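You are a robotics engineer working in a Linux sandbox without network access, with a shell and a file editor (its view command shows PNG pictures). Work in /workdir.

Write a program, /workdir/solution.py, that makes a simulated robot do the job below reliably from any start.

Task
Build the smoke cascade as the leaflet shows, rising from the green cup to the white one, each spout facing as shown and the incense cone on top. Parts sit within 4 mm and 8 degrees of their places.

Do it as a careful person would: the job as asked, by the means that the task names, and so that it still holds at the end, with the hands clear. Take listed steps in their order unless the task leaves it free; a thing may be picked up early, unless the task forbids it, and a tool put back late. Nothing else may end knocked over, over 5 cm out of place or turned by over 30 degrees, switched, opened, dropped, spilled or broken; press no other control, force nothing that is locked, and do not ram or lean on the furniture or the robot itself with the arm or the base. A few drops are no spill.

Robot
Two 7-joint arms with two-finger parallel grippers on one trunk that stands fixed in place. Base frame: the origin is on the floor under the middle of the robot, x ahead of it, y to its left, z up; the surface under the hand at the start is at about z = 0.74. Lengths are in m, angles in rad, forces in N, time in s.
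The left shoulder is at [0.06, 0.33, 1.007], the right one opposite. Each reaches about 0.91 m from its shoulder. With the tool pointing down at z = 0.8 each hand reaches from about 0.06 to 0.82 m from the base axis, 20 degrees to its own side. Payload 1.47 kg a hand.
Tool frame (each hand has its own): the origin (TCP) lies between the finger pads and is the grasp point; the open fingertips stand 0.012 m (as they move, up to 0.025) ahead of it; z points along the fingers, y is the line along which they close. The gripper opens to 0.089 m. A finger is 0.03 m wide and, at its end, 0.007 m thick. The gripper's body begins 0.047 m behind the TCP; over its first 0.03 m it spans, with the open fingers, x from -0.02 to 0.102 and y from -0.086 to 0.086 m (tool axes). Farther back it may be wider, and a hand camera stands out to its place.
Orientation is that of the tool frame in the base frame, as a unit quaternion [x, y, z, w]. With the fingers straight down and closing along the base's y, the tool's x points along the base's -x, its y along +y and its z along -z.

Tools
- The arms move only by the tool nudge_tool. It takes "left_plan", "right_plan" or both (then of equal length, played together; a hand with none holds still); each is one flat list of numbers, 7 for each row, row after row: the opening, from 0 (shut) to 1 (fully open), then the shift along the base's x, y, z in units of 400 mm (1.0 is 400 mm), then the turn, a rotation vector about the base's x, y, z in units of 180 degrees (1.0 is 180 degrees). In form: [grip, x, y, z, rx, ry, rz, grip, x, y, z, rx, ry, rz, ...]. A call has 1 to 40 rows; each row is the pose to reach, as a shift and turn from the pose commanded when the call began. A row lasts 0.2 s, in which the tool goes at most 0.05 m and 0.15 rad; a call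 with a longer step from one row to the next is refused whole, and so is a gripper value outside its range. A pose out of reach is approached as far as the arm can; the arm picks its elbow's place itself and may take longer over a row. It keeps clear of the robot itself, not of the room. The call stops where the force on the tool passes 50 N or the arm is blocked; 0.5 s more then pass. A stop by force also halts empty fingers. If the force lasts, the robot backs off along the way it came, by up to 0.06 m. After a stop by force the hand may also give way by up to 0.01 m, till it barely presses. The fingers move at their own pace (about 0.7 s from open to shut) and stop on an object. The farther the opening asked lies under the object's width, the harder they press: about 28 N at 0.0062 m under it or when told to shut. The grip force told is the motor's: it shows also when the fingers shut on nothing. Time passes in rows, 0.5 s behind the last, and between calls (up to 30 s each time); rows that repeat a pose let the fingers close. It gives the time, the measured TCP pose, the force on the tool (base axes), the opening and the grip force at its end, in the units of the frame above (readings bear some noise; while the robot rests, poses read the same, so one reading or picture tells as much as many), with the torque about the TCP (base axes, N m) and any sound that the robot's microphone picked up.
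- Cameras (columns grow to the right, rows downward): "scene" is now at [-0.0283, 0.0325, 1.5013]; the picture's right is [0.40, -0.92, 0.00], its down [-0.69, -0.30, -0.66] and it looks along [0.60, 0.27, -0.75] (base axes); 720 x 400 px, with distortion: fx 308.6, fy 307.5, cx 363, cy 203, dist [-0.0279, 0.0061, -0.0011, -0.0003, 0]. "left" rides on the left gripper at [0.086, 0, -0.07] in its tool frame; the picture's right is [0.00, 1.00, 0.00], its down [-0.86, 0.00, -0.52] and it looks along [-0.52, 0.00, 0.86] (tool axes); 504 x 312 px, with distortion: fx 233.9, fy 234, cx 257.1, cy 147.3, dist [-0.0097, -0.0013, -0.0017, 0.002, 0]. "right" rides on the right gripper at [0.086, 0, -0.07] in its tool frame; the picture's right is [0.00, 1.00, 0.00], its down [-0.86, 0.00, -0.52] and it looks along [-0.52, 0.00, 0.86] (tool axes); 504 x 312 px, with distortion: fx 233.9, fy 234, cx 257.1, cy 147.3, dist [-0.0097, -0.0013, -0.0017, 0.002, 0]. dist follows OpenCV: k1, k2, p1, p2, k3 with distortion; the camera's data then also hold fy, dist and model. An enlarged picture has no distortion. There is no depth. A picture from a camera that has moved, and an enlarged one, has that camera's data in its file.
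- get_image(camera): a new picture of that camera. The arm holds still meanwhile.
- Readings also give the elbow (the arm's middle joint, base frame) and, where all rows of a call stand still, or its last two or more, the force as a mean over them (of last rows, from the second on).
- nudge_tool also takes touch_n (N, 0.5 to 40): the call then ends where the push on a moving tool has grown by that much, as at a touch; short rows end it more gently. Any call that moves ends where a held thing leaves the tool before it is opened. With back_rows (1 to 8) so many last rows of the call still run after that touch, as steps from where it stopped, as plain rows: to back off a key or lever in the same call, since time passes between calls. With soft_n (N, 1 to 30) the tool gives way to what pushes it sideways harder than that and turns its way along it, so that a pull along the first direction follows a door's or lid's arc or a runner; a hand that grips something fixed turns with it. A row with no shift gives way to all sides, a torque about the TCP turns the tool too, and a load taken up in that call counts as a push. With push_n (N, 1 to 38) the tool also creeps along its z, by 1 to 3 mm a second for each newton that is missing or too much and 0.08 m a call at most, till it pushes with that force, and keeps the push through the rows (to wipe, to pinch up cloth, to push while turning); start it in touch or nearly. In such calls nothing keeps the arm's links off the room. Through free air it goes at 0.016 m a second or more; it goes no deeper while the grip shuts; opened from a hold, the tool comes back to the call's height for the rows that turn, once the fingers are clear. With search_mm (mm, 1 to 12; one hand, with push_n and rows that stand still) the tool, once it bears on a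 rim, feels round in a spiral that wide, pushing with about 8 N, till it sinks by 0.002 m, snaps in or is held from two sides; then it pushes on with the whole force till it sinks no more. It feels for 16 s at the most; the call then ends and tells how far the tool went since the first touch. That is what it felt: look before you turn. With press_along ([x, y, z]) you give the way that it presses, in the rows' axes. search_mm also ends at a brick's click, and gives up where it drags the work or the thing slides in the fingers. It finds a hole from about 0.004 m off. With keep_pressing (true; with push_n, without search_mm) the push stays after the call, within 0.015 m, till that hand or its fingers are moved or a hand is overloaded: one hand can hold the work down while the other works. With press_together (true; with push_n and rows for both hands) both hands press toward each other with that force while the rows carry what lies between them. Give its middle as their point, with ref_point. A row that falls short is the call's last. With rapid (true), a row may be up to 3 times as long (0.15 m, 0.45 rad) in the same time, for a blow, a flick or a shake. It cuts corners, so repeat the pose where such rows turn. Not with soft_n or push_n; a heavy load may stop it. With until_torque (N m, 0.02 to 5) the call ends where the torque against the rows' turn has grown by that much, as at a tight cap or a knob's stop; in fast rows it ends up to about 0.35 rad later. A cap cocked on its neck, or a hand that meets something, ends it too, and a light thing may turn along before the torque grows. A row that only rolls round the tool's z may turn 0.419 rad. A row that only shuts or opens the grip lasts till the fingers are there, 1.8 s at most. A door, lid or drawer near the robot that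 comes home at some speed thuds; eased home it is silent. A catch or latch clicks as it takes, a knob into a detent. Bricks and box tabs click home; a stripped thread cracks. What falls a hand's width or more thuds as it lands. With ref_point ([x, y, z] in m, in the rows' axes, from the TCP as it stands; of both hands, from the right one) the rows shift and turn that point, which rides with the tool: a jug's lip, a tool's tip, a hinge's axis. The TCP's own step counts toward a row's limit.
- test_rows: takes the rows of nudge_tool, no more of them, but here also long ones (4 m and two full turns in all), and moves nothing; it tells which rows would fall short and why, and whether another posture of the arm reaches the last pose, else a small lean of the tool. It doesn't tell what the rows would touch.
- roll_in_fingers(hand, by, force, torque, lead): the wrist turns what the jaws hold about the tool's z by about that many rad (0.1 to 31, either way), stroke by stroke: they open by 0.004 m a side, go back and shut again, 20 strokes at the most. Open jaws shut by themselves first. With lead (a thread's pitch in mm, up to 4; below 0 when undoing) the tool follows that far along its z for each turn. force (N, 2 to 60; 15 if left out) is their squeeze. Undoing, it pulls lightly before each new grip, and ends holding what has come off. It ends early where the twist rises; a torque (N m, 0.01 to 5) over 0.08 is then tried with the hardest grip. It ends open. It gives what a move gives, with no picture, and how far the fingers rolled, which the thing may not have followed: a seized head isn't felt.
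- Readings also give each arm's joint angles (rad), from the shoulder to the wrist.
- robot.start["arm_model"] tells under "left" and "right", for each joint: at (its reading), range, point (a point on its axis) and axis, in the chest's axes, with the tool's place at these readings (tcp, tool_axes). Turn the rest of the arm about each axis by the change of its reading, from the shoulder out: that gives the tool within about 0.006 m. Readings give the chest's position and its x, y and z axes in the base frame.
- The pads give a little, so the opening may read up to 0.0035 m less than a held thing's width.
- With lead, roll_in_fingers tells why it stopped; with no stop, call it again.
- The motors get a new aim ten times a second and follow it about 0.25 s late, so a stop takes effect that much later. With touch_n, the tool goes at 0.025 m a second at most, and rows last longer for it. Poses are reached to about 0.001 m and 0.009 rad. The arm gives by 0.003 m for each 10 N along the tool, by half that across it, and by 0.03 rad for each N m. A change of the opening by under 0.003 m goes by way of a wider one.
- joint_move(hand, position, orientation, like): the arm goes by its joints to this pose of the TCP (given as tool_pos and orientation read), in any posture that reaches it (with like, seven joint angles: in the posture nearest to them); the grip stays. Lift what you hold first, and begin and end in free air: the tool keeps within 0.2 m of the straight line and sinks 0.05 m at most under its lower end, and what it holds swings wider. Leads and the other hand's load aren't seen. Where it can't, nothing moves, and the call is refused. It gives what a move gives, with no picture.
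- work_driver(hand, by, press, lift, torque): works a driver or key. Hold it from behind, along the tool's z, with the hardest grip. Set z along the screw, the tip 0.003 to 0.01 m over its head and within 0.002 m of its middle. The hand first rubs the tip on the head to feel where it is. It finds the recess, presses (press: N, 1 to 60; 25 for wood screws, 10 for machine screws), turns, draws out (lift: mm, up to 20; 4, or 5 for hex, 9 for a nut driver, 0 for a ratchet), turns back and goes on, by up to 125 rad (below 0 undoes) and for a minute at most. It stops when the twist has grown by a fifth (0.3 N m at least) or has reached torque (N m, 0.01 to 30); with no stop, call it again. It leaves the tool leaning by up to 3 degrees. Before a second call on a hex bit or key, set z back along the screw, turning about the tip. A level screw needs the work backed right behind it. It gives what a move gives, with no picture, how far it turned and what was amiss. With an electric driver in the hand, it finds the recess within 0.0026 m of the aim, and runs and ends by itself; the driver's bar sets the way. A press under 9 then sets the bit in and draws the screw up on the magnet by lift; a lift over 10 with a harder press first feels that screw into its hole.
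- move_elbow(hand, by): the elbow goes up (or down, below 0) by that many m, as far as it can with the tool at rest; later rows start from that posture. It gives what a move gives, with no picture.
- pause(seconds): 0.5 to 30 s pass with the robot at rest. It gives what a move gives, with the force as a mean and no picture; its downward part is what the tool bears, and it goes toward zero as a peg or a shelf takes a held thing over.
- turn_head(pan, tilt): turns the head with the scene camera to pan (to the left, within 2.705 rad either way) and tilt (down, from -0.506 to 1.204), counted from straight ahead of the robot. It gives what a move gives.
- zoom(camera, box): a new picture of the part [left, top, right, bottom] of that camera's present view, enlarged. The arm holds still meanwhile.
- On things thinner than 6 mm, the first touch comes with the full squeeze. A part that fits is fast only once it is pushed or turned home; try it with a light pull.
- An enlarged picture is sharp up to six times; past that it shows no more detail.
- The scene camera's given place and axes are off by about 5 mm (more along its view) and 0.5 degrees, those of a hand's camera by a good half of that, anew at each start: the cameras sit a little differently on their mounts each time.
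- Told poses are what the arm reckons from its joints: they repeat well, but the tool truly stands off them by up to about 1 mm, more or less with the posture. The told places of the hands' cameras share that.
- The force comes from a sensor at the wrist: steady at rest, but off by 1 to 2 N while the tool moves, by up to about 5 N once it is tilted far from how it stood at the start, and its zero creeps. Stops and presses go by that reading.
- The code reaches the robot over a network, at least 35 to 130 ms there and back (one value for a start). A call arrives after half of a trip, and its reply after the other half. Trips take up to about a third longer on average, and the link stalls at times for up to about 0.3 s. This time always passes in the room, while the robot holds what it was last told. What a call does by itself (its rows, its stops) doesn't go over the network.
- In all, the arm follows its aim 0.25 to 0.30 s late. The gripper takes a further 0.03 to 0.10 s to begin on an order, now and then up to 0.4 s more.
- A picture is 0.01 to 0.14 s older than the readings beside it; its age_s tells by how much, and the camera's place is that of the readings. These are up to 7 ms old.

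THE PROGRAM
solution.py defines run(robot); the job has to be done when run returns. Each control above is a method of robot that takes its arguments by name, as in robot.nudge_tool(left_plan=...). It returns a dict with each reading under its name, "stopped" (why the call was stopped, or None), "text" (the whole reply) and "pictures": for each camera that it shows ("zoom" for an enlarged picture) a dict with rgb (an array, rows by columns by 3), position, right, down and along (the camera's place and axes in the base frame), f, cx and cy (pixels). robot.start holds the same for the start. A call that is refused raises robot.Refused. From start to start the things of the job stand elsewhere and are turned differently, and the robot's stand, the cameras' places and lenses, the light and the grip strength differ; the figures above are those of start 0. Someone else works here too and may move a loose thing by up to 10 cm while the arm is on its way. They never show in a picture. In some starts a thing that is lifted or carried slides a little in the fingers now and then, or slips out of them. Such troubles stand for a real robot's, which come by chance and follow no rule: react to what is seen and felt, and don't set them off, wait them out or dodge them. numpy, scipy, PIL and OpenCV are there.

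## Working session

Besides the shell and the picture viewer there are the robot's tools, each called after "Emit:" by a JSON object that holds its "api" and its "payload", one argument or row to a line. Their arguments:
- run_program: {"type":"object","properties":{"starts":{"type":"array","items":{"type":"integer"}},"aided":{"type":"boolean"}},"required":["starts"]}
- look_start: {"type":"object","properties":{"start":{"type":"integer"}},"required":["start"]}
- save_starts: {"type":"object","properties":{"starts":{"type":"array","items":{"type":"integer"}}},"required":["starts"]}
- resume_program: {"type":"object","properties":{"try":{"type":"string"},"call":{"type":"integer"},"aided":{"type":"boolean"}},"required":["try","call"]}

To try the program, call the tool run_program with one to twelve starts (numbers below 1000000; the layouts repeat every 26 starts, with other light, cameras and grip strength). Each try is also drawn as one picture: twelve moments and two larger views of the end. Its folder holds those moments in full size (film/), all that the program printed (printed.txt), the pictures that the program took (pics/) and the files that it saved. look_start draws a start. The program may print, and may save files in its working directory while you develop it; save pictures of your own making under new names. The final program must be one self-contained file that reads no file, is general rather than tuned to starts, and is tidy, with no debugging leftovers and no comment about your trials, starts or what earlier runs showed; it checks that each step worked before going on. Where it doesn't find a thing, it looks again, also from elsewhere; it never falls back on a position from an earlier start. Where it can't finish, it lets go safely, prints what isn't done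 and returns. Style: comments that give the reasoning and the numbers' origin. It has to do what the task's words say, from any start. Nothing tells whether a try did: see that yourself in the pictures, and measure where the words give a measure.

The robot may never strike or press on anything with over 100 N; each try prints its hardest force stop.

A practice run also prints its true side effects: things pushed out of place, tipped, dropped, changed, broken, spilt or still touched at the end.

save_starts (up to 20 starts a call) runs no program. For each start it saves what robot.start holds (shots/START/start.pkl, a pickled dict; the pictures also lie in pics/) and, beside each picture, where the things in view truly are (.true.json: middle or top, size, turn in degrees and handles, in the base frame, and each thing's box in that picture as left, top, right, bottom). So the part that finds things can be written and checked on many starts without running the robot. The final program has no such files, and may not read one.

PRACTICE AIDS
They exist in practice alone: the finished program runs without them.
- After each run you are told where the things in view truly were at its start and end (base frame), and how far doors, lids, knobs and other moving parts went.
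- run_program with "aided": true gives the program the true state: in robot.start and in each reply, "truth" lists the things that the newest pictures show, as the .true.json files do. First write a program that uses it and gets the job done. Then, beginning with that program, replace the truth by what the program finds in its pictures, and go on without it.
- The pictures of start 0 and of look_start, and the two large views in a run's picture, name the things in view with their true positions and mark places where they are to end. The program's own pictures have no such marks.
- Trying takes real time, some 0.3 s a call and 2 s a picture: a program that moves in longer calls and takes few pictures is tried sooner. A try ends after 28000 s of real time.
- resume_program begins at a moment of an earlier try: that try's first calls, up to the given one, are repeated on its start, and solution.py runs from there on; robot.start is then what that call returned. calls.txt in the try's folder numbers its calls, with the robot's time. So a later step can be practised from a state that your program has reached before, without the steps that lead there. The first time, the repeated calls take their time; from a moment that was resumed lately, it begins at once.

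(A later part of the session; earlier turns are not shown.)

```bash
cd /workdir/dev; sed -n 275,512p src/f_job.py
```

```text
                part.last = holder.middle()
                with contextlib.suppress(Trouble):      # it is sought again when its turn comes
                    self.search_for(part, fallen=False)

    # ------------------------------------------------------------ choosing a hold

    def rate(self, arm, T, width, rise, watched, cloud):
        """The cost of having the tool at T, and rise above it; infinite where that can't be.
        It grows with a stretched arm, a wrist near its stop or far to turn, less than 3 mm of
        room, a hidden view of the watched point, and what has failed before."""
        if not (arm.reaches(T) and arm.reaches(shifted(T, UP * rise))):
            return np.inf
        room = np.inf
        for up in (0, rise / 2, rise):
            near, height = hand_gap(shifted(T, UP * up), width, width + 2 * PLAY, cloud)
            room = min(room, near)
            if room < 0 or height < MM:
                return np.inf
        reach, roll = arm.posture(T)
        hidden = blocked(apply(T, MOUNT[:3, 3]) + UP * rise, watched, cloud)
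        return (3 * max(0, 1 - reach / 0.05) + 6 * max(0, abs(roll) - 2.1) ** 2
                + 0.1 * arm.roll_to(T) + 5 * max(0, 1 - room / (3 * MM))
                + 4 * hidden + arm.failures_near(T))

    def best_spin(self, arm, part, place, hold, cloud, at_goal):
        """Of the part's equivalent poses at a place, the best for this hold: (cost, pose)."""
        rise = part.entry + 0.02 if at_goal else HOVER
        watched = apply(place, UP * (part.entry + 2 * MM)) if at_goal else part.top(place)
        poses = (place @ spin for spin in part.spins())
        return min(((self.rate(arm, T @ hold, part.width, rise, watched, cloud), T) for T in poses),
                   key=first)

    def plan_move(self, part, source, target, to_goal):
        """The best plan that takes a standing part from source to target."""
        cloud, best = self.bench.cloud([part]), NO_PLAN
        # No piece of the hand stands out by more than 0.25 m.
        clouds = [cloud[norm((cloud[:, :3] - T[:3, 3])[:, :2]) < 0.25] for T in (source, target)]
        for (cost, hold), arm in itertools.product(part.holds, self.arms):
            cost += 0.5 * (arm is not self.arm)
            if cost < best.cost:
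                here, start = self.best_spin(arm, part, source, hold, clouds[0], False)
                cost += here
            if cost < best.cost:
                there, end = self.best_spin(arm, part, target, hold, clouds[1], to_goal)
                plan = Plan(cost + there, arm, start, hold, part.width, None if to_goal else end)
                best = min(best, plan, key=first)
        return best

    def free_spots(self, part):
        """Places on the table with room for a part and a finger, first those that suit both
        arms, last those within a tilted hand's 0.15 m of a part that is hemmed in. The table is
        convex, so all between two known spots is on it."""
        def rank(spot):
            crowds = self.hemmed_in and norm(spot - self.hemmed_in.middle()[:2]) < 0.15
            return bool(crowds) + max(norm(spot - arm.shoulder[:2]) for arm in self.arms)

        cloud, room = self.bench.cloud([part])[::5, :2], max(part.radius, 0.03) + 0.025
        spots = {tuple(np.round((a + (b - a) * t)[:2] / 0.04) * 0.04)
                 for a in self.spots for b in self.spots for t in (0, 0.25, 0.5)}
        return sorted((p for p in map(np.array, spots) if norm(cloud - p).min() > room), key=rank)

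    def plan(self, part):
        """For a standing part. Where no good hold serves all the way, it gets a stopover on
        the table from which another one does; the second grasp costs 4."""
        best = self.plan_move(part, part.pose, part.goal(), True)
        if best.cost > 8:
            for spot, yaw in itertools.product(self.free_spots(part)[:4], part.yaws):
                stopover = upright(*spot, TABLE, yaw)
                rest = 4 + self.plan_move(part, stopover, part.goal(), True).cost
                if rest < best.cost:
                    plan = self.plan_move(part, part.pose, stopover, False)
                    best = min(best, plan._replace(cost=plan.cost + rest), key=first)
        return best

    def best_place(self, arm, part, hold, width, T, spots, cloud):
        """Where on the table to put a part that leans as at pose T: (cost, pose). One that
        will still lie is next taken from its top's side, so a tilted hand should fit there."""
        best = np.inf, None
        for (rank, spot), turn in itertools.product(enumerate(spots), np.arange(12) * np.pi / 6):
            place = upright(0, 0, 0, turn) @ T
            place = part.laid(shifted(place, np.r_[spot, 0] - part.middle(place)))
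            cost, top = 0.1 * rank, apply(place, UP * part.height)
            if cost < best[0]:
                cost += self.rate(arm, place @ hold, width, HOVER, part.top(place), cloud)
            if cost < best[0] and lean_of(place) > 1:
                onward = tool_at(top + UP * 0.025, np.arctan2(*place[1::-1, 2]), -SLANT)
                rates = [self.rate(taker, onward, width, HOVER, top, cloud) for taker in self.arms]
                cost += min(*rates, 20)
            if cost < best[0]:
                best = cost, place
        return best

    def plan_turn(self, part, gone=()):
        """For a part that has fallen or is in the way: a hold, and a free place to put it down
        standing, or nearer to that. The things in gone are taken to be out of the way."""
        cloud, spots, best = self.bench.cloud([part, *gone]), self.free_spots(part)[:12], NO_PLAN
        turns = sorted(part.turns(), key=first)
        for (cost, start, hold, width, end), arm in itertools.product(turns, self.arms):
            if cost < best.cost:
                cost += self.rate(arm, start @ hold, width, HOVER, part.middle(), cloud)
            if cost < best.cost:
                there, place = self.best_place(arm, part, hold, width, end, spots, cloud)
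                best = min(best, Plan(cost + there, arm, start, hold, width, place), key=first)
        return best

    def plan_drag(self, part, gone=()):
        """For a fallen part that is too near to something for a finger to get between: the arm,
        its tool's pose with the fingertips on the part, and the shift that makes most room.
        The gap has to widen all the way, and by 5 mm at least."""
        cloud, skin = self.bench.cloud([part, *gone]), apply(part.pose, part.skin)
        top = skin[skin[:, 2] > skin[:, 2].max() - MM].mean(0)
        walls = cKDTree(cloud[cloud[:, 2] > skin[:, 2].min() + 3 * MM, :3])
        # Tilt (degrees) and offset (mm); tilted fingers touch with their lower corners.
        touches = [(0, offset) for offset in (0, 6, -6, 10, -10)]
        touches += [(tilt, -12 * np.sign(tilt)) for tilt in (15, -15, 30, -30)]
        least, best, way = np.inf, None, np.linspace(0, 1, 7)
        for shift in circle(0.03, 0, 16):       # a finger needs 0.018 m with its backing and play
            gaps = np.array([walls.query(skin + shift * t)[0].min() for t in way])
            if stands(part.pose) or (gaps < (gaps[0] + 5 * MM) * way).any():
                continue
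            yaws = np.arctan2(shift[1], shift[0]) + np.arange(4) * np.pi / 2
            for (tilt, offset), arm, yaw in itertools.product(touches, self.arms, yaws):
                T = pinch(top, yaw, tilt * DEG, SHUT, offset * MM, 0)
                cost = abs(tilt) / 10 + abs(offset) / 6 - 300 * gaps[-1]
                for t in way[::3]:
                    if cost < least:
                        cost += self.rate(arm, shifted(T, shift * t), SHUT, HOVER, top, cloud)
                if cost < least:
                    least, best = cost, (arm, T, shift)
        return best

    def plan_tow(self, part, least):
        """For a stem that can't be taken for under least where the holder stands: another stem,
        the plan to take that, and the shift along the holder that helps most. It is 3 of the
        5 cm that a thing may end out of place, so it is made only once."""
        bench, holder, best = self.bench, self.bench.holder, None
        others = [stem for stem in bench.stems if stem.on is holder and stem is not part]
        if part.on is not holder or self.towed or not others:
            return None
        plans = [(stem, self.plan_move(stem, stem.pose, stem.pose, False)) for stem in others]
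        stem, plan = min(plans, key=lambda pair: pair[1].cost)
        if plan is NO_PLAN:
            return None
        here = holder.pose
        for shift in np.outer((0.03, -0.03), here[:3, 0]):
            bench.set(holder, shifted(here, shift), holder.doubt)
            room = bench.clearance(apply(holder.pose, holder.skin), bench.family(holder)).min()
            end, cloud = shifted(plan.start @ plan.hold, shift), bench.cloud([stem])
            cost = self.rate(plan.arm, end, plan.width, HOVER, stem.top(), cloud)
            cost += self.plan(part).cost
            if room > 5 * MM and cost < least:
                least, best = cost, (stem, plan, shift)
        bench.set(holder, here, holder.doubt)
        return best

    # ------------------------------------------------------------ handling

    def tow(self, stem, plan, shift):
        """Draws the holder along the table by one of its stems."""
        arm, holder = plan.arm, self.bench.holder
        if self.grasp(stem, plan):
            self.towed = True
            self.bench.set(holder, shifted(holder.pose, shift), ROUGH)
            arm.move(shifted(arm.aim, shift), step=5 * MM)
            self.release(arm, arm.held())
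            stem.on, stem.doubt = holder, ROUGH

    def drag(self, part, arm, T, shift):
        """Draws a part into the open, if the fingertips meet it within 5 mm of its height."""
        arm.open_to(SHUT)
        self.travel(arm, shifted(T, UP * 0.02))
        if abs(arm.lower(0.03, force=3) - 0.01) > 5 * MM:
            arm.failed.append((T, 10))
            raise Trouble(f"the {part.name} is not felt where it was seen")
        arm.rise(-1.5 * MM)         # this presses with 3 to 5 N, so that it follows the fingers
        arm.move(shifted(arm.aim, shift), step=5 * MM)
        self.bench.set(part, shifted(part.pose, shift), ROUGH)
        arm.rise(HOVER)

    def last_look(self, arm, part, start):
        """Whether the part under the hand is as the plan has it, to 6 mm and 0.15 rad."""
        bench, part.pose = self.bench, start
        if stands(start):
            view = arm.look(ball(part.top() - UP * 0.012, 0.045))
            seen = bench.track(view, part)
            if seen:
                part.pose = bench.faced(view, part, part.pose, otherwise=part.pose)
        else:       # two pictures have placed it better than this slanting one could
            view = arm.look(ball(part.top(), part.radius + 0.02))
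            seen = bench.settle(view, part, start, 4 * MM, 0.05)[1] > 0.3
        if not seen:
            part.doubt = ROUGH
        return (seen and norm(part.top() - part.top(start)) < 6 * MM
                and apart(start, part.pose)[1] < 0.15)

    def grasp(self, part, plan):
        """Takes hold of a part; False if a last look shows that it needs a new plan."""
        _, arm, start, hold, width, _ = plan
        if abs(arm.opening - width - 2 * PLAY) > MM:
            arm.open_to(width + 2 * PLAY)
        self.travel(arm, shifted(start @ hold, UP * HOVER))
        if not self.last_look(arm, part, start):
            if part.is_rough():     # next time, a hold with another view is preferred
                arm.failed.append((start @ hold, 1))
            return False
        # How far the hand may stop short, how far under the part's width the fingers are sent,
        # and how far over it they may stop.
        if stands(start):
            short, under, over = 1.5 * MM, SQUEEZE, 2.5 * MM
        else:       # the fingertips go down to the table, and the part may settle between them
            short, under, over = 4 * MM, 20 * MM, 6 * MM
        tool = part.pose @ hold
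        arm.move(shifted(tool, UP * 0.025))
        left = arm.lower(0.025, force=4)    # twice what the force reading is off by in motion
        if left > short:
            arm.failed.append((tool, 10))
            raise Trouble(f"the hand met something on its way down to the {part.name}")
        arm.open_to(max(width - under, 0))
        if not arm.squeezes() or arm.width() > width + over:
            shut = arm.width()
            arm.failed.append((tool, 10))
            arm.open_to(width + 2 * PLAY)
            raise Trouble(f"the fingers shut to {shut / MM:.1f} mm and missed the {part.name}")
        arm.load, arm.grip = part, inv(shifted(tool, UP * left)) @ part.pose
        part.origin = part.pose if stands(start) else None
        part.pose = part.on = None
        return True

    def check_grip(self, arm, view, margin):
        """Measures how the part lies between the pads. They leave it free to slide in their
        own plane and to turn about the closing line. A big change is believed only if it
        matches better by margin, for one edge of a stem's dark end can pass for the other."""
        part, expected = arm.load, arm.held()
        if not arm.squeezes():
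            raise Trouble(f"the {part.name} has slipped out of the fingers")
        shots, is_cup = [(view, part.mesh, view.hand[:-1])], part in self.bench.cups
        # At the middle of the contact: y along the closing line, z downward in the pads' plane.
        frame = arm.aim @ pose((0, 0, fingertip(part.width) - 7 * MM))
```

```bash
cd /workdir/dev; cat src/e_bench.py
```

```text
# ---------------------------------------------------------------- the things
# Choices are weighed by costs, whose unit is the harm of tilting the tool by 10 degrees.

class Thing:
    """period is the turn after which it looks the same (0 if it is round); step (mm) and turns
    are the spacing and the number of yaws of the search for it; for tint see Bench.coloured()."""

    def __init__(self, name, mesh, period, step, turns, tint, spacing=2.5 * MM):
        self.name, self.mesh, self.period, self.tint = name, mesh, period, np.array(tint)
        self.step, self.yaws = step * MM, np.arange(turns) * period / turns
        self.skin = mesh.cloud(spacing)
        self.corners = grid(*zip(mesh.V.min(0), mesh.V.max(0)))
        self.radius = norm(self.corners - self.corners.mean(0)).max()
        self.height = mesh.V[:, 2].max()
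        self.pose = None            # None while it is not known, or in a hand
        self.last = None            # where its middle was last known to be
        self.doubt = 0.0            # how far off the pose may be
        self.on = None              # the thing that carries it

    def is_rough(self):
        """Whether it still needs a close look, after which the doubt is 0.5 to 4 mm."""
        return self.doubt > 5 * MM

    def middle(self, T=None):
        return apply(self.pose if T is None else T, UP * self.height / 2)

    def top(self, T=None):
        """The top of its axis while it stands, else its middle."""
        T = self.pose if T is None else T
        return apply(T, UP * self.height) if T[2, 2] > 0.9 else self.middle(T)

    def bottom(self, T):
        return apply(T, self.mesh.V)[:, 2].min()

    def distance(self, point):
        return norm(apply(self.pose, self.skin) - point).min()

    def laid(self, T, level=TABLE):
        """T raised or lowered so that the thing touches that level."""
        return shifted(T, UP * (level - self.bottom(T)))

    def base(self):
        """The thing on the table that carries this one, else itself."""
        return self.on.base() if self.on else self

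    def spins(self):
        """The turns about its own axis that make no difference."""
        return [upright(0, 0, 0, a) for a in np.arange(0, 6.28, self.period or np.pi / 8)]


class Part(Thing):
    """A thing that is to be fitted. The three methods that describe it take mm and degrees."""

    def __init__(self, *args):
        super().__init__(*args)
        self.is_stem = self.period == np.pi / 2
        self.origin = None          # where it last stood before it was taken up

    def fits(self, support, seat, entry):
        """It belongs at pose seat in the support's frame, which it enters by entry."""
        self.support, self.seat, self.entry = support, seat, entry * MM

    def held_at(self, width, yaws, heights, offsets):
        """The holds to choose from, as (cost, tool pose in the part's frame), best first.
        Its axis, at one of the heights, meets the pads 5 mm from the fingertips and one of the
        offsets from their middle. The tool tilts about the closing line only, since the pads
        would turn the part at any other tilt."""
        self.width, self.holds = width * MM, []
        tilts = 0, 8, -8, 16, -16, 24, -24, 33, -33
        for yaw, z, offset, tilt in itertools.product(yaws, heights, offsets, tilts):
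            T = pinch(UP * z * MM, yaw * DEG, tilt * DEG, self.width, offset * MM, 5 * MM)
            self.holds.append((abs(tilt) / 10 + abs(offset) / 8 + heights.index(z), T))
        self.holds.sort(key=first)

    def when_fallen(self, bands, rights):
        """A fallen part is taken by one of the bands (from, to, along its axis). Let go at
        a lean of up to rights, about half its tipping angle, it ends on its foot."""
        self.bands, self.rights = np.array(bands) * MM, rights

    def goal(self):
        T = self.support.pose @ self.seat
        return upright(*T[:3, 3], yaw_of(T))

    def at_goal(self):
        """With a quarter of the 4 mm and 8 degrees that the task allows to spare."""
        off = inv(self.goal()) @ self.pose
        turn = abs(wrap(yaw_of(off), self.period)) if self.period else 0
        return (norm(self.middle() - self.middle(self.goal())) < 3 * MM
                and max(turn, lean_of(off)) < 6 * DEG)

    def seats_near(self, point, reach):
        """Where a part that was lost there may have dropped straight in."""
        seats = None if self.support.pose is None else self.goal(), self.origin
        return [T for T in seats if T is not None and norm((self.middle(T) - point)[:2]) < reach]

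    def end_for_end(self, T):
        return T @ pose(UP * self.height, (np.pi, 0, 0))

    def lies(self):
        """Ways to lie on the table with the middle over the origin. From one to the next its
        ends move by two steps of the search."""
        angle = min(0.5, 4 * self.step / max(self.height, self.width))
        for lean in np.arange(0, 91 if self.is_stem else 181, 30) * DEG:
            turns = int(2 * np.pi * np.sin(lean) / angle) + 1
            for yaw in self.yaws if turns == 1 else np.arange(turns) * 2 * np.pi / turns:
                T = upright(0, 0, 0, yaw) @ pose(turn=(0, -lean, 0))
                yield self.laid(shifted(T, -self.middle(T)))

    def turns(self):
        """Ways to take the part as it is and put it down elsewhere, turned about the level
        closing line, as (cost, its pose, hold, width, its pose after the turn)."""
        if stands(self.pose):
            for (cost, hold), spin in itertools.product(self.holds, self.spins()):
                yield cost, self.pose @ spin, hold, self.width, self.pose @ spin
        # The closing line is square to its axis, which leaves a choice where that is steep.
        steep = abs(self.pose[2, 2]) > np.cos(20 * DEG)
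        axis, choices = self.pose[:, 0 if steep else 2], (4 if self.is_stem else 16) if steep else 2
        yaws = np.arctan2(axis[1], axis[0]) + np.arange(choices) * 2 * np.pi / choices
        starts = [self.pose, self.end_for_end(self.pose)] if self.is_stem else [self.pose]
        for start, yaw, band in itertools.product(starts, yaws, self.bands):
            yield from self.turns_by(start, yaw, *band)
        for yaw, tilt in grid(yaws[0] + np.arange(24) * np.pi / 12, np.linspace(-1, 1, 7) * SLANT):
            yield from self.grabs(yaw, tilt)

    def turns_by(self, start, yaw, low, high):
        """Those of turns() that take it by one band from one side. A part that is upside down is
        first laid on its side."""
        ahead, aside = upright(0, 0, 0, yaw)[:3, :2].T
        own = np.insert(apply(start, self.skin), 3, 0, 1)
        centre = apply(start, UP * (low + high) / 2)
        across = (own[(self.skin[:, 2] > low) & (self.skin[:, 2] < high), :3] - centre) @ aside
        centre, width = centre + aside * (across.max() + across.min()) / 2, np.ptp(across)
        slant, boxes = np.arctan2(start[:3, 2] @ ahead, start[2, 2]), hull(width, width + 2 * PLAY)
        # The leans that it may be left at, and the places on the pads, each with its cost.
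        leans = {(abs(lean) / 4, lean) for lean in self.rights * np.linspace(-1, 1, 5)}
        if lean_of(self.pose) > 105 * DEG:
            leans |= {(20 + abs(lean) / 10, lean) for lean in (-100, -85, 85, 100)}
        pads = sorted((abs(offset) / 6 + (12 - depth) / 4, offset * MM, depth * MM)
                      for offset in (0, 6, -6, 10, -10, 12.5, -12.5) for depth in (12, 7, 4))
        for tilt, (cost, lean) in itertools.product(np.linspace(-1, 1, 17) * SLANT, leans):
            last_tilt = tilt + wrap(slant - lean * DEG)
            if abs(last_tilt) > SLANT + 0.5 * DEG:
                continue
            # A hold high up on the part leaves the fingers more room, and lets it hang steadily.
            cost += (tilt ** 2 + last_tilt ** 2) * 2 + 100 * (own[:, 2].max() - centre[2])
            for pad_cost, offset, depth in pads:
                T = pinch(centre, yaw, tilt, width, offset, depth)
                if lowest(T, boxes) > MM:
                    hold = inv(start) @ T
                    end = self.laid(tool_at((0, 0, 0), 0, last_tilt) @ inv(hold))
                    # Only the pads' own give may be taken up by the rest of the part.
                    if lowest(end @ hold, boxes) > MM and gap(T, boxes, own)[0] > -1.2 * MM:
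                        yield cost + pad_cost, start, hold, width, end
                        break

    def grabs(self, yaw, tilt):
        """Those of turns() that only move it, to where it can be turned. Any place on it will do
        where both pads bear 2 mm or more inside their edges and face each other to 0.3 rad, which
        is well within what rubber holds. Best are the pads' middles, near the part's own."""
        frame, own = tool_at(self.middle(), yaw, tilt), apply(self.pose, self.skin)
        skin, own = apply(inv(frame), own), np.insert(own, 3, 0, 1)
        for offset in np.arange(skin[:, 0].min(), skin[:, 0].max(), 5 * MM):
            column = skin[abs(skin[:, 0] - offset) < 15 * MM]       # a pad is 30 mm wide
            for tip in column[:, 2].min() + np.arange(6, 37, 3) * MM:
                held = column[column[:, 2] < tip]
                sides, width = (held[:, 1].min(), held[:, 1].max()), np.ptp(held[:, 1])
                a, b = (held[abs(held[:, 1] - side) < MM].mean(0) for side in sides)
                inside = min(min(tip - z, 15 * MM - abs(x - offset)) for x, _, z in (a, b))
                skew, wide = np.arctan2(norm((a - b)[::2]), width), width + 2 * PLAY
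                if inside < 2 * MM or skew > 0.3 or not 0.01 < width < WIDEST - 2 * PLAY:
                    continue
                T = frame @ pose((offset, np.mean(sides), tip - fingertip(width)))
                if all(gap(shifted(T, UP * up), hull(wide, wide), own)[0] > 0 for up in (0, 0.012)):
                    cost = 2 * tilt ** 2 + 20 * skew + 50 * norm(a + b) + max(0, 8 - inside / MM)
                    yield 45 + cost, self.pose, inv(self.pose) @ T, width, self.pose
                if inside > 8 * MM:
                    break


def kit():
    """The basin, then the parts in the leaflet's order. The smaller a thing's details, the finer
    the step of the search for it. The tints are read from pictures of the kit."""
    basin = Thing("basin", basin_mesh(), 2 * np.pi, 6, 24, (-1.1, 0.04, -0.05))
    glazes = {"green": (-0.57, -0.27, -0.31), "yellow": (-0.4, 0.19, -0.63),
              "blue": (-0.83, -0.24, 0.32), "white": (-0.2, 0.03, -0.07)}
    parts, offsets = [], (0, 5, -5, 8, -8)      # off their middle, the pads clear a neighbour
    for name, length, (x, y), glaze, radius, spout in TIERS:
        stem = Part(f"{name} stem", stem_mesh(length), np.pi / 2, 3, 4, (-1.1, 0.3, -0.25))
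        stem.fits(basin, upright(x * MM, y * MM, STEM_FOOT * MM), SOCKET_TOP - STEM_FOOT)
        # Held at its top, it has the fingers above the cup of the tier below.
        stem.held_at(12, [0], (length - 10, length - 6), offsets)
        stem.when_fallen([(length - 18, length - 2), (length / 2 - 8, length / 2 + 8)], 0)
        cup = Part(f"{glaze} cup", cup_mesh(radius), 2 * np.pi, 3.5, 8, glazes[glaze])
        cup.fits(stem, upright(0, 0, (length - CUP_DEPTH) * MM, spout), CUP_DEPTH)
        # The pads lie on the flats between two scallops, as far from the spout as can be.
        cup.held_at(1.9 * radius, (22.5, -22.5, 157.5, 202.5), (24,), (0,))
        cup.when_fallen([(21, 32), (0, 10)], 16)
        parts += [stem, cup]
    # These two are held with the fingertips a few mm above the rim of what they enter.
    collar = Part("collar", collar_mesh(), 0, 2.5, 1, (-0.57, 0.2, -0.7))
    collar.fits(parts[-1], pose((0, 0, COLLAR_SEAT * MM)), CUP_RIM - COLLAR_SEAT)
    collar.held_at(24, [0], (24, 26), offsets)
    collar.when_fallen([(15, 27), (0, 8)], 16)
    cone = Part("incense cone", cone_mesh(), 0, 2.5, 1, (-1.0, 0.45, -0.42))
    cone.fits(collar, pose((0, 0, POCKET_FLOOR * MM)), COLLAR_TOP - POCKET_FLOOR)
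    cone.held_at(15, [0], (14.5, 16.5), offsets)
    cone.when_fallen([(4, 17), (14, 24), (16, 26)], 12)
    return [basin, *parts, collar, cone]


# ---------------------------------------------------------------- where they are

# A thing's own edges, some of them faint, give a match of 0.5 to 0.9, and stray ones about 0.2.
GOOD = 0.4          # enough for a thing that is put together with others, or only to be looked at
SURE = 0.56         # for a loose one, whose shadow has half of its outline too
ROUGH = 0.02        # the doubt after a search: twice what the scene camera is off by at 1 m

# The leaflet stands at the back of the table. In its frame: the corners of the table's top, with
# 0.07 m to spare since it may stand anywhere along there, and points on the wall behind.
TABLE_TOP = (-0.45, -0.54), (0.2, 0.54)
WALL = grid([0.21], np.arange(-0.9, 0.9, 0.025), np.arange(0, 0.5, 0.025))


class Bench:
    """What stands where, and how that is read from pictures."""

    def __init__(self):
        self.basin, *self.parts = kit()
        self.stems, self.cups = self.parts[0:-2:2], self.parts[1:-2:2]
        self.holder = Thing("stem holder", holder_mesh(), np.pi, 6, 45, (-0.5, 0.2, -0.3))
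        self.leaflet = Thing("leaflet", leaflet_mesh(), 2 * np.pi, 10, 120, (-0.1, 0.02, -0.02),
                             spacing=6 * MM)
        self.things = [self.basin, self.leaflet, self.holder, *self.parts]

    def known(self, but=()):
        return [thing for thing in self.things if thing.pose is not None and thing not in but]

    def fitted(self):
        return [part for part in self.parts if part.on is part.support]

    def family(self, thing):
        """The thing and all that it carries."""
        return sum((self.family(other) for other in self.things if other.on is thing), [thing])

    def set(self, thing, T, doubt):
        """A new pose for a thing; all that is put together with it goes along."""
        for other in self.family(thing.base()):
            if other is not thing:
                other.pose, other.doubt = T @ inv(thing.pose) @ other.pose, doubt
        thing.pose, thing.doubt, thing.last = T, doubt, thing.middle(T)

    def cloud(self, but=()):
        """Points on all known things and on the wall, each with its doubt."""
        skins = [(apply(thing.pose, thing.skin), thing.doubt) for thing in self.known(but)]
        if self.leaflet.pose is not None:
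            skins.append((apply(self.leaflet.pose, WALL), 0.01))
        return np.vstack([np.zeros((0, 4))] + [np.insert(skin, 3, off, 1) for skin, off in skins])

    def clearance(self, points, but):
        """How far each of the points is from the known things, as seen from above."""
        return cKDTree(self.cloud(but)[:, :2]).query(points[:, :2])[0]

    def on_table(self, points):
        if self.leaflet.pose is None:
            return np.ones(len(points), bool)
        own = apply(inv(self.leaflet.pose), points)[:, :2]
< truncated lines 269-326 >
...nt(np.ceil(turn * base.radius / step / 2))
            poses = [turned(T, UP * turn * k / max(n, 1), thing.top(T)) for k in range(-n, n + 1)]
            T = best_of(self.shots(view, thing, T), poses, level_grid(reach, step), step)
            if step == finest:
                break
            reach, turn = 1.5 * step, min(turn, 3 * step / base.radius)
        fits = []       # a neighbouring edge can win on the grid, so the expected pose is tried too
        for start in (T, expected) if apart(T, expected)[0] < 5 * MM else (T,):
            shots = self.shots(view, thing, start)
            T = fit(shots, start, pose(thing.top(start)), slack, expected)
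            matches = np.array([match(view, mesh, T, bodies) for _, mesh, bodies in shots])
            fits.append((matches.prod(1).sum(), T, *matches[0]))
        return max(fits, key=first)[1:]

    def faced(self, view, thing, T, otherwise=None):
        """T, or the look-alike of it that the picture favours; otherwise if it can't tell.
        The basin's sockets stand the same after half a turn and 8 mm, but for their colours;
        a cup is the same after an eighth of a turn, but for its spout."""
        bodies = self.blockers(view, thing, T)
        if thing is self.basin:
            rims = [apply(T, circle(11.5, SOCKET_TOP, 16, *t.socket) * MM) for t in TIERS[1:3]]
            yellow, blue = (view.colour(rim[in_sight(view.eye, rim, bodies)]) for rim in rims)
            warmer = (yellow - blue) @ [1, 0, -1]       # about 1.4, by the glazes' tints
            if warmer < -0.3:
                return self.settle(view, thing, T @ upright(0, 8 * MM, 0, np.pi), 3 * MM, DEG)[0]
            return T if warmer > 0.3 or self.fitted() else otherwise
        if thing in self.cups:
            poses = [T @ upright(0, 0, 0, k * np.pi / 4) for k in range(8)]
            scores, blur = [], 0.4 * MM * view.scale(T[:3, 3])
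            for P in poses:
                points, normals = outline(view, thing.mesh, P, bodies, 800)
                spout = apply(inv(P), points)[:, 0] > thing.corners[:, 1].max() + MM
                spout &= view.shows(points)
                points, normals = points[spout], normals[spout]
                scores.append(agreement(view, points, normals, blur)[0] if len(points) > 8 else 0)
            next_best, best = np.argsort(scores)[-2:]
            return poses[best] if scores[best] > max(scores[next_best] + 0.15, 0.3) else otherwise
        return T

    def track(self, view, thing, need=GOOD):
        """Brings a standing thing's pose up to date from a hand's picture; False if it isn't
        seen there. The last pose holds to 4 mm, or as far as its doubt says."""
        if not stands(thing.pose):
            return False
        rough, reach = thing.is_rough(), max(1.5 * thing.doubt, 4 * MM)
        turn = min(0.6, max(3 * thing.doubt, 4 * MM) / thing.base().radius)
        T, score, share = self.settle(view, thing, thing.pose, reach, turn)
        if score < SURE and not rough:      # it may have been nudged
            wider = self.settle(view, thing, thing.pose, 0.025, 3 * turn)
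            if wider[1] > max(score + 0.15, SURE) and wider[2] > 0.8 * share:
                T, score, share = wider
        if score < need or share < (0.25 if rough and thing is not self.leaflet else 0.1):
            return False
        if thing.on is self.holder:         # had the holder been moved, the next stem could pass
            score, share = self.match(view, self.holder, T @ inv(thing.pose) @ self.holder.pose)
            if score < 0.3 and share > 0.1:
                return False
        if rough:
            T = self.faced(view, thing, T)
        if T is not None:                   # it now holds to a pixel and a half
            least = 4 * MM if thing is self.leaflet else 0.5 * MM   # of that, only a corner shows
            self.set(thing, T, max(least, 1.5 / view.scale(thing.middle(T))))
        return T is not None

    def in_place(self, views, part):
        """False if these pictures should show a part where it is thought to be, but don't."""
        scores, shares = np.array([self.match(view, part, part.pose) for view in views]).T
        return shares.sum() < 0.4 or scores @ shares > GOOD * shares.sum()

    def sits(self, view, part):
        """Whether a picture that has just placed the cascade shows a part at its goal, to 2.5 mm.
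        Only nearby edges are tried: a search can take the bevel at a stem's end for the end."""
        goal = part.goal()
        slack = np.array([0.3 * MM, 0.3 * MM, 0, 0, 0, 0.2 * DEG])      # the play in its seat
        T = fit([self.shot(view, part, goal)], goal, pose(part.top(goal)), slack)
        score, share = self.match(view, part, T)
        return score > SURE and share > 0.1 and (apart(T, goal) < (2.5 * MM, 4 * DEG)).all()

    def sort_stems(self, view):
        """Tells by their upper ends which stem stands in which of the holder's holes; False if
        the picture leaves that in doubt."""
        holes = [self.holder.pose @ pose((x * MM, 0, STEM_FOOT * MM)) for x in SLOTS]
        scores = np.zeros((4, 4))
        for (i, stem), (j, hole) in itertools.product(enumerate(self.stems), enumerate(holes)):
            points, normals = outline(view, stem.mesh, hole)
            end, blur = points[:, 2] > stem.top(hole)[2] - 6 * MM, view.scale(hole[:3, 3]) * MM / 2
            scores[i, j] = agreement(view, points[end], normals[end], blur,
                                     level_grid(3 * MM, MM)).max()
        order = max(itertools.permutations(range(4)), key=lambda js: scores[range(4), js].sum())
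        for stem, j in zip(self.stems, order):
            stem.pose, stem.doubt, stem.on = holes[j], self.holder.doubt, self.holder
        return scores[range(4), order].min() > 0.3

    # ------------------------------------------------------------ parts that may lie any way

    def unexplained(self, view, part):
        """A view without the edges of the other things, which a hand's camera puts right to
        2 mm and the head's to 10 mm. The holder's sides, and its grain, look much like a stem."""
        others = [t for t in self.known([part]) if view.shows(apply(t.pose, t.skin)).any()]
        bodies = view.hand + [(t.mesh, t.pose) for t in others]
        view = view.without([outline(view, *body, count=800)[0] for body in bodies],
                            2 * MM if view.hand else 10 * MM)
        view.grain = 2.5 if part.is_stem else 1
        return view

    def alone(self, part, T):
        """Whether a part at pose T touches nothing but the table or the basin's floor."""
        others = self.cloud([part])[:, :3]
        others = cKDTree(others[others[:, 2] > TABLE + (BASIN_FLOOR + 3) * MM])
        return others.query(apply(T, part.skin))[0].min() > 5 * MM

    def tumble(self, views, part, T):
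        """The best pose near T, found in ever finer steps, and its match. One picture doesn't
        tell the part's height, so then it is kept on its level."""
        level, single = part.bottom(T), len(views) == 1

        def shots(T):
            return [self.shot(view, part, T) for view in views]

        def better(T, turns, step):
            poses = [turned(T, T[:3, :3] @ turn, part.middle(T)) for turn in turns]
            steps = np.arange(-2, 3) * step
            if single:
                poses = [part.laid(P, level) for P in poses]
            return best_of(shots(T), poses, grid(steps, steps, [0] if single else steps), step)

        for step, turn in ((2.5 * MM, 0.2), (1.8 * MM, 0.12), (1.2 * MM, 0.06), (0.8 * MM, 0.03)):
            T = better(T, grid((-turn, 0, turn), (-turn, 0, turn), [0]), step)
            if part.period and step > MM:
                T = better(T, grid([0], [0], np.arange(0, part.period, np.pi / 16)), step)
        slack = np.r_[3 * MM, 3 * MM, 3 * MM * (not single), [3 * DEG] * 3]
        T = fit(shots(T), T, pose(part.middle(T)), slack)
        scores, shares = np.array([self.match(view, part, T) for view in views]).T
        # A scrap of an outline matches too easily, and nothing floats or leans on air.
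        propped = part.bottom(T) > TABLE + 0.015 or (part.is_stem and 0.2 < abs(T[2, 2]) < 0.98)
        belief = 0.7 if propped and self.alone(part, T) else 1
        return T, belief * scores @ shares / max(shares.sum(), 0.85)

    def lying(self, views, part, near, level, rise):
        """The best pose and match of a part that lies any way within ROUGH of pose near, and up
        to rise over a level. A cup's spout and scallops are tried at five turns."""
        step, spins = 3.5 * MM, 5 if part in self.cups else 1
        poses = [shifted(T @ upright(0, 0, 0, 2 * np.pi * k / spins), part.middle(near) * [1, 1, 0])
                 for T in part.lies() for k in range(spins)]
        poses, across = [part.laid(T, level) for T in poses], np.arange(-6, 7) * step
        shifts = grid(across, across, np.arange(0, rise + MM, step))
        scores = sum(search(view, part.mesh, poses, shifts, step,
                            self.blockers(view, part, near), 100) for view in views)
        starts = [shifted(poses[k], shifts[scores[k].argmax()]) for k in np.argsort(-scores.max(1))]
        return max((self.tumble(views, part, T) for T in [near] + starts[:8]), key=second)

    def pin_down(self, views, part):
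        """Places a part from two close pictures. The one picture that it was found in may have
        had it too high or too low by as much as the holder or a socket is tall."""
        views = [self.unexplained(view, part) for view in views]
        level = max(part.bottom(part.pose) - self.holder.height, TABLE)
        T, score = self.lying(views, part, part.pose, level, 0.035)
        if score < SURE or not any(self.coloured(view, part, T, fallen=True) for view in views):
            return False
        for view in views:
            T = self.faced(view, part, T, otherwise=T)
        self.set(part, self.at_rest(part, T), MM)
        return True

    def at_rest(self, part, T):
        """Two pictures give a height to about 5 mm and a lean to about 5 degrees. What the part
        must be resting on tells them better."""
        middle = part.middle(T)
        if part.is_stem and T[2, 2] < 0:    # its ends are alike
            T = part.end_for_end(T)
        if lean_of(T) < max(5 * DEG, 6 * MM / part.height):
            T = upright(*(middle - UP * part.height / 2), yaw_of(T))
            for seat in part.seats_near(middle, 5 * MM):
                if abs(T[2, 3] - seat[2, 3]) < 5 * MM:
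                    return part.laid(T, seat[2, 3])
        alone = self.alone(part, T)
        if alone and part.is_stem and lean_of(T) > 70 * DEG:    # then it lies flat on one side
            T = turned(T, swing(T[:3, 2], T[:3, 2] * [1, 1, 0]), middle)
            side = max([*T[:3, :2].T, *-T[:3, :2].T], key=lambda normal: normal[2])
            T = turned(T, swing(side, UP), middle)
        in_basin = norm((middle - self.basin.middle())[:2]) < 0.08
        floor = TABLE + BASIN_FLOOR * MM * in_basin
        rests = -6 * MM < part.bottom(T) - floor < (8 if alone else 3) * MM
        return part.laid(T, floor) if rests else T

    # ------------------------------------------------------------ searching the table

    def candidates(self, view, thing, poses, cells):
        """Those poses, shifted by one of cells, where the picture's edges suit the thing,
        best first."""
        cells = cells[view.shows(cells + UP * (TABLE + 0.015))]
        # Within a tile the thing is seen from nearly the same side, so one outline will do.
        tiles = np.round(cells[:, :2] / (0.4 * (view.eye[2] - TABLE))) @ [1, 1000]
        best, which = np.zeros(len(cells)), np.zeros(len(cells), int)
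        for tile in (tiles == k for k in np.unique(tiles)):
            middle = cells[tile].mean(0)
            scores = search(view, thing.mesh, [shifted(T, middle) for T in poses],
                            cells[tile] - middle, thing.step, count=100)
            best[tile], which[tile] = scores.max(0), scores.argmax(0)
        same = min(0.5 * thing.radius, ROUGH if thing in self.parts else np.inf)
        while len(best) and best.max() > 0.25:
            k = best.argmax()
            yield shifted(poses[which[k]], cells[k])
            best[norm(cells - cells[k]) < same] = 0

    def find(self, views, thing, centre, reach, fallen=False):
        """Searches the table in these pictures for a thing, by its edges and its colour."""
        cells = level_grid(reach, thing.step) + [*centre[:2], 0]
        cells = cells[(norm((cells - centre)[:, :2]) < reach) & self.on_table(cells)]
        poses = [upright(0, 0, TABLE, yaw) for yaw in thing.yaws]
        if thing in self.parts and not fallen:      # it stands free, unlike its likeness in print
            cells = cells[self.clearance(cells, [thing]) > thing.width / 2]
        if fallen:                      # it may also lie on the holder, across the basin, in a cup
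            views, poses = [self.unexplained(view, thing) for view in views], list(thing.lies())
            raised = cells[self.clearance(cells, [self.leaflet, *self.parts]) < 0.01]
            bowls = [cup.middle() - UP * TABLE for cup in self.known([thing]) if cup in self.cups]
            cells = np.vstack([cells, raised + UP * self.holder.height] + [
                cells[norm((cells - bowl)[:, :2]) < ROUGH] + UP * bowl[2] for bowl in bowls])
        elif thing is self.leaflet:     # it faces the robot
            poses = [T for T in poses if T[:2, 0] @ unit(centre[:2]) > 0.6]
        elif thing.pose is not None:    # pushed aside, it isn't turned half round
            poses = [T @ spin for T in poses for spin in thing.spins()]
            poses = [T for T in poses if T[:, 0] @ thing.pose[:, 0] > 0.2]
        # With all the ways to lie there are more likely places, and stray edges match better.
        most, tries, beyond_doubt = (100, 4, 0.72) if fallen else (15, 15, 0.6)
        found = [(0, None, None)]
        for view in views:
            places = itertools.islice(self.candidates(view, thing, poses, cells), most)
            likely = (T for T in places if self.coloured(view, thing, T, fallen)
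                      and in_sight(view.eye, thing.top(T)[None], self.blockers(view, thing, T))[0])
            for T in itertools.islice(likely, tries):
                if fallen:
                    T, score = self.lying([view], thing, T, thing.bottom(T), 0)
                else:
                    turn = thing.period / len(thing.yaws)
                    T, score, share = self.settle(view, thing, T, 0.015, turn)
                    score *= min(share / 0.7, 1)
                found.append((score, T, view))
                if score > beyond_doubt:
                    break
        score, T, view = max(found, key=first)
        if score > GOOD:
            self.set(thing, self.faced(view, thing, T, otherwise=T), ROUGH)
        return score > GOOD
```

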